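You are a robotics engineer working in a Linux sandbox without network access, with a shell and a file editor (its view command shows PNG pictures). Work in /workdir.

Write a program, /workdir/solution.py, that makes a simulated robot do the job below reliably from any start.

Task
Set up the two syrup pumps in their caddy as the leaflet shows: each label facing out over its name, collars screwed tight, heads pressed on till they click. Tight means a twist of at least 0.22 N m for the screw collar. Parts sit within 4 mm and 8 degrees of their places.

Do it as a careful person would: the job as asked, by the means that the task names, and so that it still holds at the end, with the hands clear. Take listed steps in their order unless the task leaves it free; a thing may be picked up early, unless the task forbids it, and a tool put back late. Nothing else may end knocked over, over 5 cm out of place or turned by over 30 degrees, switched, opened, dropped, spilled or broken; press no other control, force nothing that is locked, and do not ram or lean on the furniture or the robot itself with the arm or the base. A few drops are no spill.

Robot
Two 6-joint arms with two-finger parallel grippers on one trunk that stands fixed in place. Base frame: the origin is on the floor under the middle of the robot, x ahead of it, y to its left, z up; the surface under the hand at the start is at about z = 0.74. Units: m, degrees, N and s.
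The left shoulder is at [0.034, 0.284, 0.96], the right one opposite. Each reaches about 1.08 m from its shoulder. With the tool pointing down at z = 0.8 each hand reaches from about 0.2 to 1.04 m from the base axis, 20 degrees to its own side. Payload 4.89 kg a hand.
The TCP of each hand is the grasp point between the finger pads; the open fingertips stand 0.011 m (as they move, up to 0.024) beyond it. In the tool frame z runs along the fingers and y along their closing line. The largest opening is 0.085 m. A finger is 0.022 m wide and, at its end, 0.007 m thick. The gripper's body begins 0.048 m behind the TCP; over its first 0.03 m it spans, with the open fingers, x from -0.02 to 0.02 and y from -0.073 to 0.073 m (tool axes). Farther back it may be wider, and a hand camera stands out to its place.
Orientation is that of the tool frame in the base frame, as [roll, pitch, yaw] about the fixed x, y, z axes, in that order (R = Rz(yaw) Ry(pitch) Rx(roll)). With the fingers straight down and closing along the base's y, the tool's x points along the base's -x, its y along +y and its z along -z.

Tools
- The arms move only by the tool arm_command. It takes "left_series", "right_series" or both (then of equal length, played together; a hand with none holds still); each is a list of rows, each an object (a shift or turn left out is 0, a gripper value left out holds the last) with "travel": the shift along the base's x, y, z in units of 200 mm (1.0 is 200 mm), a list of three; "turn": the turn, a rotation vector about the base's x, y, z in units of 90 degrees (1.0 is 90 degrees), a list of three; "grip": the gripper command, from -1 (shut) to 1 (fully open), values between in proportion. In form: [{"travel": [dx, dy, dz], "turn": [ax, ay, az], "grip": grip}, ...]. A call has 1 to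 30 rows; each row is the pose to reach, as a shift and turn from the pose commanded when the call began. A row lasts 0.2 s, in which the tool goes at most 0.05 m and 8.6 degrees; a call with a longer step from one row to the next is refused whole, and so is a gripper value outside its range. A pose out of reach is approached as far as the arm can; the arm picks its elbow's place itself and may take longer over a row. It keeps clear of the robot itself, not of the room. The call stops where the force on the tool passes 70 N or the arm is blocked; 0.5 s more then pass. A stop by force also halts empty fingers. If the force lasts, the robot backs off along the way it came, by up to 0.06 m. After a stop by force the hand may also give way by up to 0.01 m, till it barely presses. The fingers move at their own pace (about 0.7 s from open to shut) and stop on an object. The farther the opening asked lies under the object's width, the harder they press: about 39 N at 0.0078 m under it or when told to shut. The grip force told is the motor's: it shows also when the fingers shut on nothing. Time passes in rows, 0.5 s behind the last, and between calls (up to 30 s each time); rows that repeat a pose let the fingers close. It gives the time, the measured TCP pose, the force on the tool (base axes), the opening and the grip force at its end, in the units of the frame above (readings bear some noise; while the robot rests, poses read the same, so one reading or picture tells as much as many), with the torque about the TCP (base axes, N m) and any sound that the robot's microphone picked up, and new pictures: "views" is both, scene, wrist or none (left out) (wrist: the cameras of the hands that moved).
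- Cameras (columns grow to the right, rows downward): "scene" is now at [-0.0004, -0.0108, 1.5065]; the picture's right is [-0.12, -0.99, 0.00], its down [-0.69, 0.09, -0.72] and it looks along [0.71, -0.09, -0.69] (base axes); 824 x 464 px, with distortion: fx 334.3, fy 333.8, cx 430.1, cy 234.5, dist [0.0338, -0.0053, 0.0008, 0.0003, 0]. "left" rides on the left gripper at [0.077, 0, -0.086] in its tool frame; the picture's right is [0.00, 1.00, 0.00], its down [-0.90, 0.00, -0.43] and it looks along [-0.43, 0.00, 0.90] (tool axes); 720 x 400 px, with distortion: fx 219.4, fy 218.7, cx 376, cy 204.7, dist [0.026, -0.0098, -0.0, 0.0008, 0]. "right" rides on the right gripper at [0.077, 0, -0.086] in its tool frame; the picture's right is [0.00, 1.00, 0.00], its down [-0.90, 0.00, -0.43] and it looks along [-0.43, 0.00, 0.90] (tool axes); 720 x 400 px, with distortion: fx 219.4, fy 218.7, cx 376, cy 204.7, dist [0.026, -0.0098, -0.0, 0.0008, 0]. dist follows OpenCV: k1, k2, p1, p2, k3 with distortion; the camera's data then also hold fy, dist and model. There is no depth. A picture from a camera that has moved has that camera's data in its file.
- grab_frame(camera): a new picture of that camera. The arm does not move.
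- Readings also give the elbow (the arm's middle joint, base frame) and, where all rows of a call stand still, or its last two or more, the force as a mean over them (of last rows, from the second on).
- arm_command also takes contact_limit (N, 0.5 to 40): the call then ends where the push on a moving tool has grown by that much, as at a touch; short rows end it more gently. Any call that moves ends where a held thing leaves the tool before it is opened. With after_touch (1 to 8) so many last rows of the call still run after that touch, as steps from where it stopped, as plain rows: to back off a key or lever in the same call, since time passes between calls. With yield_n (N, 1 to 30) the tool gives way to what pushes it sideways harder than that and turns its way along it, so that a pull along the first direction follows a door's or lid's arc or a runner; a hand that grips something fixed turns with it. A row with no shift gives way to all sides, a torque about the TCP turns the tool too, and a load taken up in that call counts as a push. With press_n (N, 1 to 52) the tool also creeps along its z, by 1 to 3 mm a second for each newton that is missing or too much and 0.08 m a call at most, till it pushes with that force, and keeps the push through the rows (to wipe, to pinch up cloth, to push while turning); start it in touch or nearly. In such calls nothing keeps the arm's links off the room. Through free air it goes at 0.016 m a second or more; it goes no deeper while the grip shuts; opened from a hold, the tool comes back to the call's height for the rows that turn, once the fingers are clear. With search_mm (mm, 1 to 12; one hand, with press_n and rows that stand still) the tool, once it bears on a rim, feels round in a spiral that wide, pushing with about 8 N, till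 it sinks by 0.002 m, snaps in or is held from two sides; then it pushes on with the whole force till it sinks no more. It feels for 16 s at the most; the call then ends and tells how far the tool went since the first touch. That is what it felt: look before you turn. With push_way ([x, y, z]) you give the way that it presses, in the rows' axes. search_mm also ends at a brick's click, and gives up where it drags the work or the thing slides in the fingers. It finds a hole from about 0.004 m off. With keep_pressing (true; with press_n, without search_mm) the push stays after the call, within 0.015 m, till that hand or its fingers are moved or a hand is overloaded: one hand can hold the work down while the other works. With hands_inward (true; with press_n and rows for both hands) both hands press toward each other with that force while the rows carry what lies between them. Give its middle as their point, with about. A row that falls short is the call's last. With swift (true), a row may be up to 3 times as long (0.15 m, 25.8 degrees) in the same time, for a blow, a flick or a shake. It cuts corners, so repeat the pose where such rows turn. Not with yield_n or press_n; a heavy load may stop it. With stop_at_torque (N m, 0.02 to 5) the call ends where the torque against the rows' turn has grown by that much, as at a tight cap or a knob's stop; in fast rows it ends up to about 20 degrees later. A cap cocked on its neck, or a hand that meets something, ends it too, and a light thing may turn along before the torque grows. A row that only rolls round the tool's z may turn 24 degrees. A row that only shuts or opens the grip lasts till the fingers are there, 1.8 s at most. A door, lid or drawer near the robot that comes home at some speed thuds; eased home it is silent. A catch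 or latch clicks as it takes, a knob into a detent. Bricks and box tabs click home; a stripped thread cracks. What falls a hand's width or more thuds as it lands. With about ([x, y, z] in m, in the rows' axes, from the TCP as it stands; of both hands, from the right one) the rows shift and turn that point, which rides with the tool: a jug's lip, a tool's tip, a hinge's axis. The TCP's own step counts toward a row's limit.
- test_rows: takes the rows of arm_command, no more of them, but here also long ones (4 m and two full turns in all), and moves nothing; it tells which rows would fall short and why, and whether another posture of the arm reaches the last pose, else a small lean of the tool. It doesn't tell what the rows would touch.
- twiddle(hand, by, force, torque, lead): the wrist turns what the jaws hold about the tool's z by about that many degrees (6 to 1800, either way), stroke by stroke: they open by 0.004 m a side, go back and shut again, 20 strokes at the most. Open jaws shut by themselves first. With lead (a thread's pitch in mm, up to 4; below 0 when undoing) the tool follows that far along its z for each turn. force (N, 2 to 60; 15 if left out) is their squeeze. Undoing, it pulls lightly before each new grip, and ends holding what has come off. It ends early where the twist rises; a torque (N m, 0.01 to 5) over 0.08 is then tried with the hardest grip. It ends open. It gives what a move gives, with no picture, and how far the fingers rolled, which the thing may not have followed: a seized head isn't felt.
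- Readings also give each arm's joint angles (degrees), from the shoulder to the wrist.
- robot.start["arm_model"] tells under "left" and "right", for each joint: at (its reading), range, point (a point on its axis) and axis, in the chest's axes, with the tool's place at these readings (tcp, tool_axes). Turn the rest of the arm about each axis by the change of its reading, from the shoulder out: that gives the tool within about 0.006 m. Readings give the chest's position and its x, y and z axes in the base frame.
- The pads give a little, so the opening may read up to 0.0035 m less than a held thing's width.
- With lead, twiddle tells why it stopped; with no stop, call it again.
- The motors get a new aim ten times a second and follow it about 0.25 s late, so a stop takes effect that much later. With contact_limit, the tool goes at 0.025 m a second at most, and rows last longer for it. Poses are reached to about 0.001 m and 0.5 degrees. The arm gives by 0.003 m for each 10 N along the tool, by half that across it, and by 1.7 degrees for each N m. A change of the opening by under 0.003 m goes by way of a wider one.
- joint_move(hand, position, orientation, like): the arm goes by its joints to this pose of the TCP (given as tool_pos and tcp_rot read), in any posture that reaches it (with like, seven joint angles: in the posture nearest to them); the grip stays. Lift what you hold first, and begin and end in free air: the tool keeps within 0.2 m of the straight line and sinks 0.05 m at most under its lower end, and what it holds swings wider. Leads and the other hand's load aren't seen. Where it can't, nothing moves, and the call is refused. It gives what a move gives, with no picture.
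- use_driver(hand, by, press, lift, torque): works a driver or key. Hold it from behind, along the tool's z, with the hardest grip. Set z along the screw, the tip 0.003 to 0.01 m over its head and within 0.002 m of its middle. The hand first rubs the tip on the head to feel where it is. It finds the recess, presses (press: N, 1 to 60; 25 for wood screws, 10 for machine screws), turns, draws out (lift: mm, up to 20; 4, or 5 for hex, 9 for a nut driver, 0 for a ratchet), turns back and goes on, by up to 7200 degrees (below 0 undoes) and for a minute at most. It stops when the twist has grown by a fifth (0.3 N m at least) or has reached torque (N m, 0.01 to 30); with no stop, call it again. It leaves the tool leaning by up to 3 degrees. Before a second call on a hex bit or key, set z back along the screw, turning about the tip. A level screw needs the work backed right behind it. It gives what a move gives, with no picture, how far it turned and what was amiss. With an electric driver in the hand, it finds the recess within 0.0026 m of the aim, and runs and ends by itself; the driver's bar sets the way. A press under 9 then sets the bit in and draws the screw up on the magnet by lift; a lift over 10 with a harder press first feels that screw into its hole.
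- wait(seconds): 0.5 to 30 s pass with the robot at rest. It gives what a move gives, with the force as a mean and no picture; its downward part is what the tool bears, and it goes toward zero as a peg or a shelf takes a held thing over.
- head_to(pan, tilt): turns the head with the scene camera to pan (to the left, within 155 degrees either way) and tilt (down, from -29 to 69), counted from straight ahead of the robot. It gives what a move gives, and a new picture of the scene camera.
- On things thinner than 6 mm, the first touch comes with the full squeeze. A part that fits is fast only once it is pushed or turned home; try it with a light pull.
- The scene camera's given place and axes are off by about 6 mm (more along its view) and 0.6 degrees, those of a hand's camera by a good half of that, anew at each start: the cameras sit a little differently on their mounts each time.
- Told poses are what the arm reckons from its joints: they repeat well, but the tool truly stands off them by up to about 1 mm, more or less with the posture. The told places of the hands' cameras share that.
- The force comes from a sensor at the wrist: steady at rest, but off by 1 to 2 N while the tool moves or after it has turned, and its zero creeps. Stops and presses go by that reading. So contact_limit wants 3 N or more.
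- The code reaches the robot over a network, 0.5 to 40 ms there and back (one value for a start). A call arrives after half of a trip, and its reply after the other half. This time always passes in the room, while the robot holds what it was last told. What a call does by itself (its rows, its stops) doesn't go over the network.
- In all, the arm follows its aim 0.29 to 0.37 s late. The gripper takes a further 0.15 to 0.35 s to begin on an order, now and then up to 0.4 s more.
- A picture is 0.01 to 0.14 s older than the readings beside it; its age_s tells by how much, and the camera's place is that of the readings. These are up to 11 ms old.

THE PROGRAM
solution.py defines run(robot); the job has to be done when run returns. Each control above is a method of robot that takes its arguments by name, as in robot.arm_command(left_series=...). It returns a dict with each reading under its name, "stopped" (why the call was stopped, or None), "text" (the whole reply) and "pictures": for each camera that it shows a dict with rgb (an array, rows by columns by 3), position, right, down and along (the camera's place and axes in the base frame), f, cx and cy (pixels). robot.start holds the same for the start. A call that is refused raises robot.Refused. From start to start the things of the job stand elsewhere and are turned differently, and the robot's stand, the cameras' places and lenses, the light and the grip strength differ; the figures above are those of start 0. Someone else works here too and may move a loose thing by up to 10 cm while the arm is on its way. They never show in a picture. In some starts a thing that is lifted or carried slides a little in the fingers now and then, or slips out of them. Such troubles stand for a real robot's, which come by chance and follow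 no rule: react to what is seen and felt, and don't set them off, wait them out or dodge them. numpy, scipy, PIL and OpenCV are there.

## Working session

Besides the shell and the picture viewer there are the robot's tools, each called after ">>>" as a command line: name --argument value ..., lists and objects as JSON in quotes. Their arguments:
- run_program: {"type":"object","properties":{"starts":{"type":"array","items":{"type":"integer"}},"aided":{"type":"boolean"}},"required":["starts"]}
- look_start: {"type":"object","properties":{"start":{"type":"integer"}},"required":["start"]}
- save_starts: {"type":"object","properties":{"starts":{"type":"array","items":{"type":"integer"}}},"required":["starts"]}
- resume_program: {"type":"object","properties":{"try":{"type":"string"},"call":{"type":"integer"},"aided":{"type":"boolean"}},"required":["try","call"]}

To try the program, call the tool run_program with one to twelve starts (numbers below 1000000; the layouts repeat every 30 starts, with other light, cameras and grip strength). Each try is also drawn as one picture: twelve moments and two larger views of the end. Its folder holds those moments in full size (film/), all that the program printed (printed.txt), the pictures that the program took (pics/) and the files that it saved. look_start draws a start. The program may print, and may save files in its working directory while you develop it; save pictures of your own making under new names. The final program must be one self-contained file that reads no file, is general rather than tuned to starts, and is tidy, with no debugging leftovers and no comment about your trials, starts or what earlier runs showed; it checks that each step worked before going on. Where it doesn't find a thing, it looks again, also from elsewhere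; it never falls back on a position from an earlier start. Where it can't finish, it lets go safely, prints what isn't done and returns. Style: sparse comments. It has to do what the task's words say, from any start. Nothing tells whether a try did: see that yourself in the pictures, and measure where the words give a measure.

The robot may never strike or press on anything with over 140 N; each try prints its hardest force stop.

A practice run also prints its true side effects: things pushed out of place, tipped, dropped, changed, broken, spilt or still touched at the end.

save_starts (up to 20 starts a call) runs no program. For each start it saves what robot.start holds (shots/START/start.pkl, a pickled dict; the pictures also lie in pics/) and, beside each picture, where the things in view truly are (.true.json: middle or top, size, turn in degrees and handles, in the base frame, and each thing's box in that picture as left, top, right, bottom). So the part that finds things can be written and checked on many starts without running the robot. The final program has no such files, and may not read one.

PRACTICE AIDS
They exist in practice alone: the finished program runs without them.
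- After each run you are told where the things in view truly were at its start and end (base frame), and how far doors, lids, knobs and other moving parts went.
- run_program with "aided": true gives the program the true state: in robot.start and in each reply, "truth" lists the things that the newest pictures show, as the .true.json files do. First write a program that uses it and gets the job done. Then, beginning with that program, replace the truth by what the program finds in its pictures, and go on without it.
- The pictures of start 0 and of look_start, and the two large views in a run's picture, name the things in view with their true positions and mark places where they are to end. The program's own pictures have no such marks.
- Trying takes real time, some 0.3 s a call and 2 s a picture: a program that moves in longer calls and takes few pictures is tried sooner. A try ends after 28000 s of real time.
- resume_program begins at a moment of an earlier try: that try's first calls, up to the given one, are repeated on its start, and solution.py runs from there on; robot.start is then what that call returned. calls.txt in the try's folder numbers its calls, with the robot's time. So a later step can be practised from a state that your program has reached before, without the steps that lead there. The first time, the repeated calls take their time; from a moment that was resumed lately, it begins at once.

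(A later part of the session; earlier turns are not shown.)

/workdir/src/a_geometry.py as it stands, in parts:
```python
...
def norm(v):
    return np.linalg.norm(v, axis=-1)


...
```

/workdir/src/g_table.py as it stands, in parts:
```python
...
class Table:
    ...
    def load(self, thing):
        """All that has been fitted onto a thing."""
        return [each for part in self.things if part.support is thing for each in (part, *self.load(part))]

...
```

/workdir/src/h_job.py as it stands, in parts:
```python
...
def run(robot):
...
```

View /workdir/runs/025_start213/film.png

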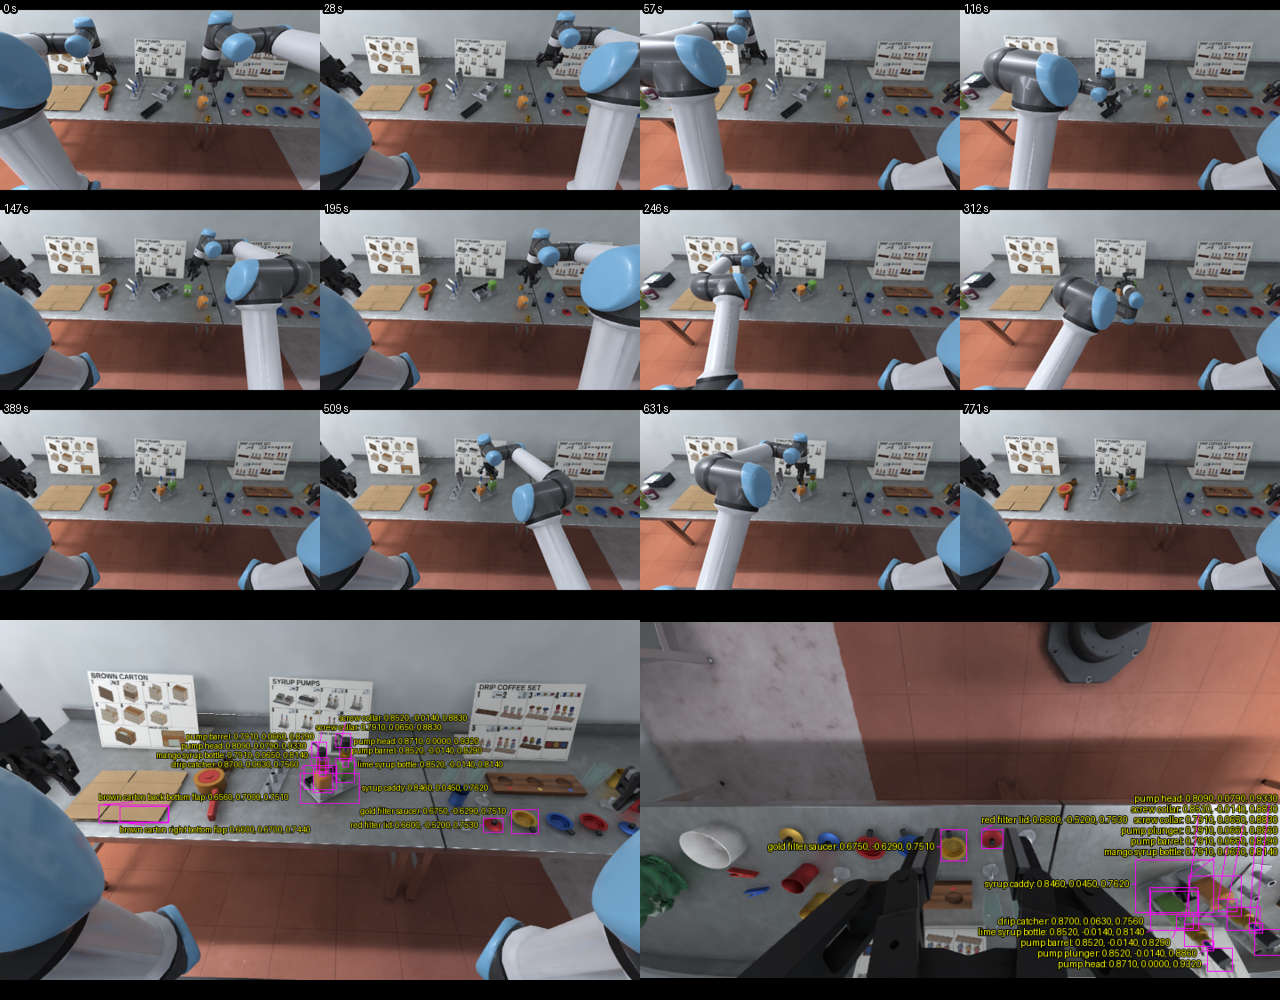

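View /workdir/runs/025_start217/film.png

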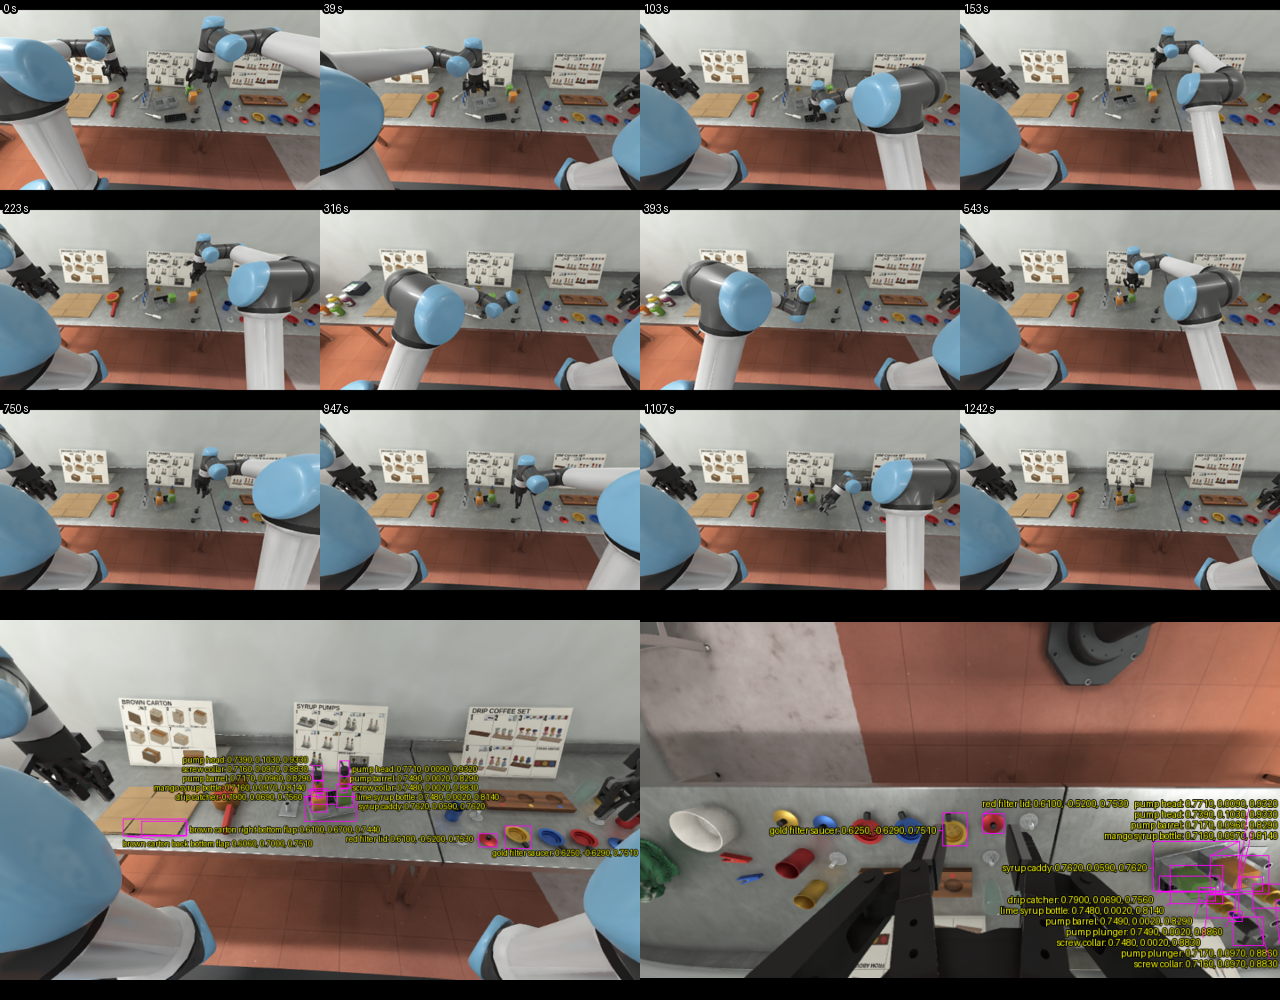

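```bash
cd /workdir; ls runs/025_start217 runs/025_start217/film; ls runs/025_start217/pics | tail -5; tail -5 runs/025_start217/calls.txt
```

```text
runs/025_start217:
calls.txt
film
film.png
pics
printed.txt
solution.py

runs/025_start217/film:
00_0s.png
01_39s.png
02_103s.png
03_153s.png
04_223s.png
05_316s.png
06_393s.png
07_543s.png
08_750s.png
09_947s.png
10_1107s.png
11_1242s.png
535_right.png
541_right.json
541_right.png
556_right.json
556_right.png
498 1233.6 s arm_command
499 1235.5 s arm_command
500 1236.8 s arm_command
501 1237.7 s arm_command
502 1242.2 s arm_command
```

```bash
cd /workdir; cat runs/025_start217/pics/556_right.json; sed -n 1,75p src/b_parts.py | grep -n "POCKETS\|TRAY\|PLATE" ; grep -n "POCKETS =\|TRAY =" src/*.py; grep -n "def plate_vote" -A16 src/d_search.py
```

```text
{"position": [0.6408, 0.1143, 1.0638], "right": [0.2282, 0.9736, 0.0007], "down": [0.8768, -0.2058, 0.4346], "along": [0.4232, -0.0986, -0.9006], "f": 219.4, "cx": 376.0, "cy": 204.7, "fy": 218.7, "dist": [0.026, -0.0098, -0.0, 0.0008, 0], "model": "radial", "age_s": 0.04}src/e_plan.py:8:POCKETS = {"lime": at(-50, 30, 8), "mango": at(50, 30, 8)}
src/e_plan.py:9:TRAY = at(0, -31, 8)
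188:def plate_vote(caddy, views, others):
189-    """Above 0 where the green name plate is the left one."""
190-    total = 0.0
191-    for side in (-1, 1):
192-        for weight, (rgb,) in face_colours(caddy, at(50 * side, -2.2), [((-23, 23), (30, 41))], views, others):
193-            total += side * weight * (likeness("orange", rgb) - likeness("green", rgb)).mean()
194-    return total
195-
196-
197-def table_edge(views, known):
198-    """Where the coloured floor ends and the table begins, along x."""
199-    rows = plan_view(views, "vivid", TABLE, known)[0, :, 200:-200].mean(1)
200-    return AREA[0, 0] + CELL * np.argmax(np.cumsum(rows[:130] - 0.25 - np.median(rows[130:])))
201-
202-
203-class Clutter:
204-    """The coloured things that are no part of the job, carved out of space picture by picture."""
```

```bash
cd /workdir; cat > front.py <<'EOF'
import sys, glob, json, cv2, numpy as np
def front(run, x, y, yaw):
    c, s = np.cos(np.radians(yaw)), np.sin(np.radians(yaw))
    R = np.array([[c,-s,0],[s,c,0],[0,0,1]]); o = np.array([x,y,0.74])
    files = sorted(glob.glob(f'runs/{run}/pics/*_[lr]*.json'), key=lambda f:int(f.split('/')[-1].split('_')[0]))
    files = files[int(len(files)*0.55):]
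    best=None
    target = o + R@[0,0.01,0.075]
    for f in files:
        j=json.load(open(f)); e=np.array(j['position']); A=np.array([j['right'],j['down'],j['along']])
        ok=True
        for dx in (-0.075,0.075):
            p=A@(target+R@[dx,0,-0.02]-e)
            if p[2]<0.03: ok=False; break
            u,v=j['f']*p[0]/p[2]+j['cx'], j['fy']*p[1]/p[2]+j['cy']
            if not(5<u<715 and 5<v<395) or (v>215 and 170<u<580): ok=False
        if not ok: continue
        d=e-target; n=np.linalg.norm(d); sc=(d@(R@[0,-1,0]))/n/n**1.3
        if best is None or sc>best[0]: best=(sc,f,j)
    sc,f,j=best
    e=np.array(j['position']); A=np.array([j['right'],j['down'],j['along']])
    w=(target-e); n=np.linalg.norm(w); w/=n; r=np.cross(w,[0,0,1]); r/=np.linalg.norm(r); dn=np.cross(w,r)
    U,V=np.meshgrid(np.linspace(-.13,.13,400),np.linspace(-.11,.11,338))
    P=(target+U[...,None]*r+V[...,None]*dn-e)@A.T
    K=np.array([[j['f'],0,j['cx']],[0,j['fy'],j['cy']],[0,0,1]])
    uv=cv2.projectPoints(P.reshape(-1,3),np.zeros(3),np.zeros(3),K,np.array(j['dist'],float))[0].reshape(338,400,2).astype('f4')
    im=cv2.remap(cv2.imread(f[:-4]+'png'),uv[...,0],uv[...,1],cv2.INTER_CUBIC)
    cv2.putText(im,run[-3:]+' '+f.split('/')[-1][:-5],(3,14),0,0.5,(0,255,255),1)
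    return im
a=sys.argv[2:]
ims=[front(f'{sys.argv[1]}_start{t.split(",")[0]}',*map(float,t.split(',')[1:])) for t in a]
while len(ims)%4: ims.append(ims[0]*0)
cv2.imwrite('/tmp/a.png',np.vstack([np.hstack(ims[i:i+4]) for i in range(0,len(ims),4)]))
EOF
rm -f /tmp/a.png; python front.py 025 211,.806,.049,13 213,.846,.045,128 215,.793,-.057,-19 217,.762,.059,109 219,.839,-.03,-90 221,.775,-.046,175 223,.845,.045,105 226,.806,-.028,-173 227,.863,-.092,82 229,.863,-.066,176 231,.776,-.02,5 233,.767,-.032,-86
```

```text
(no output)
```

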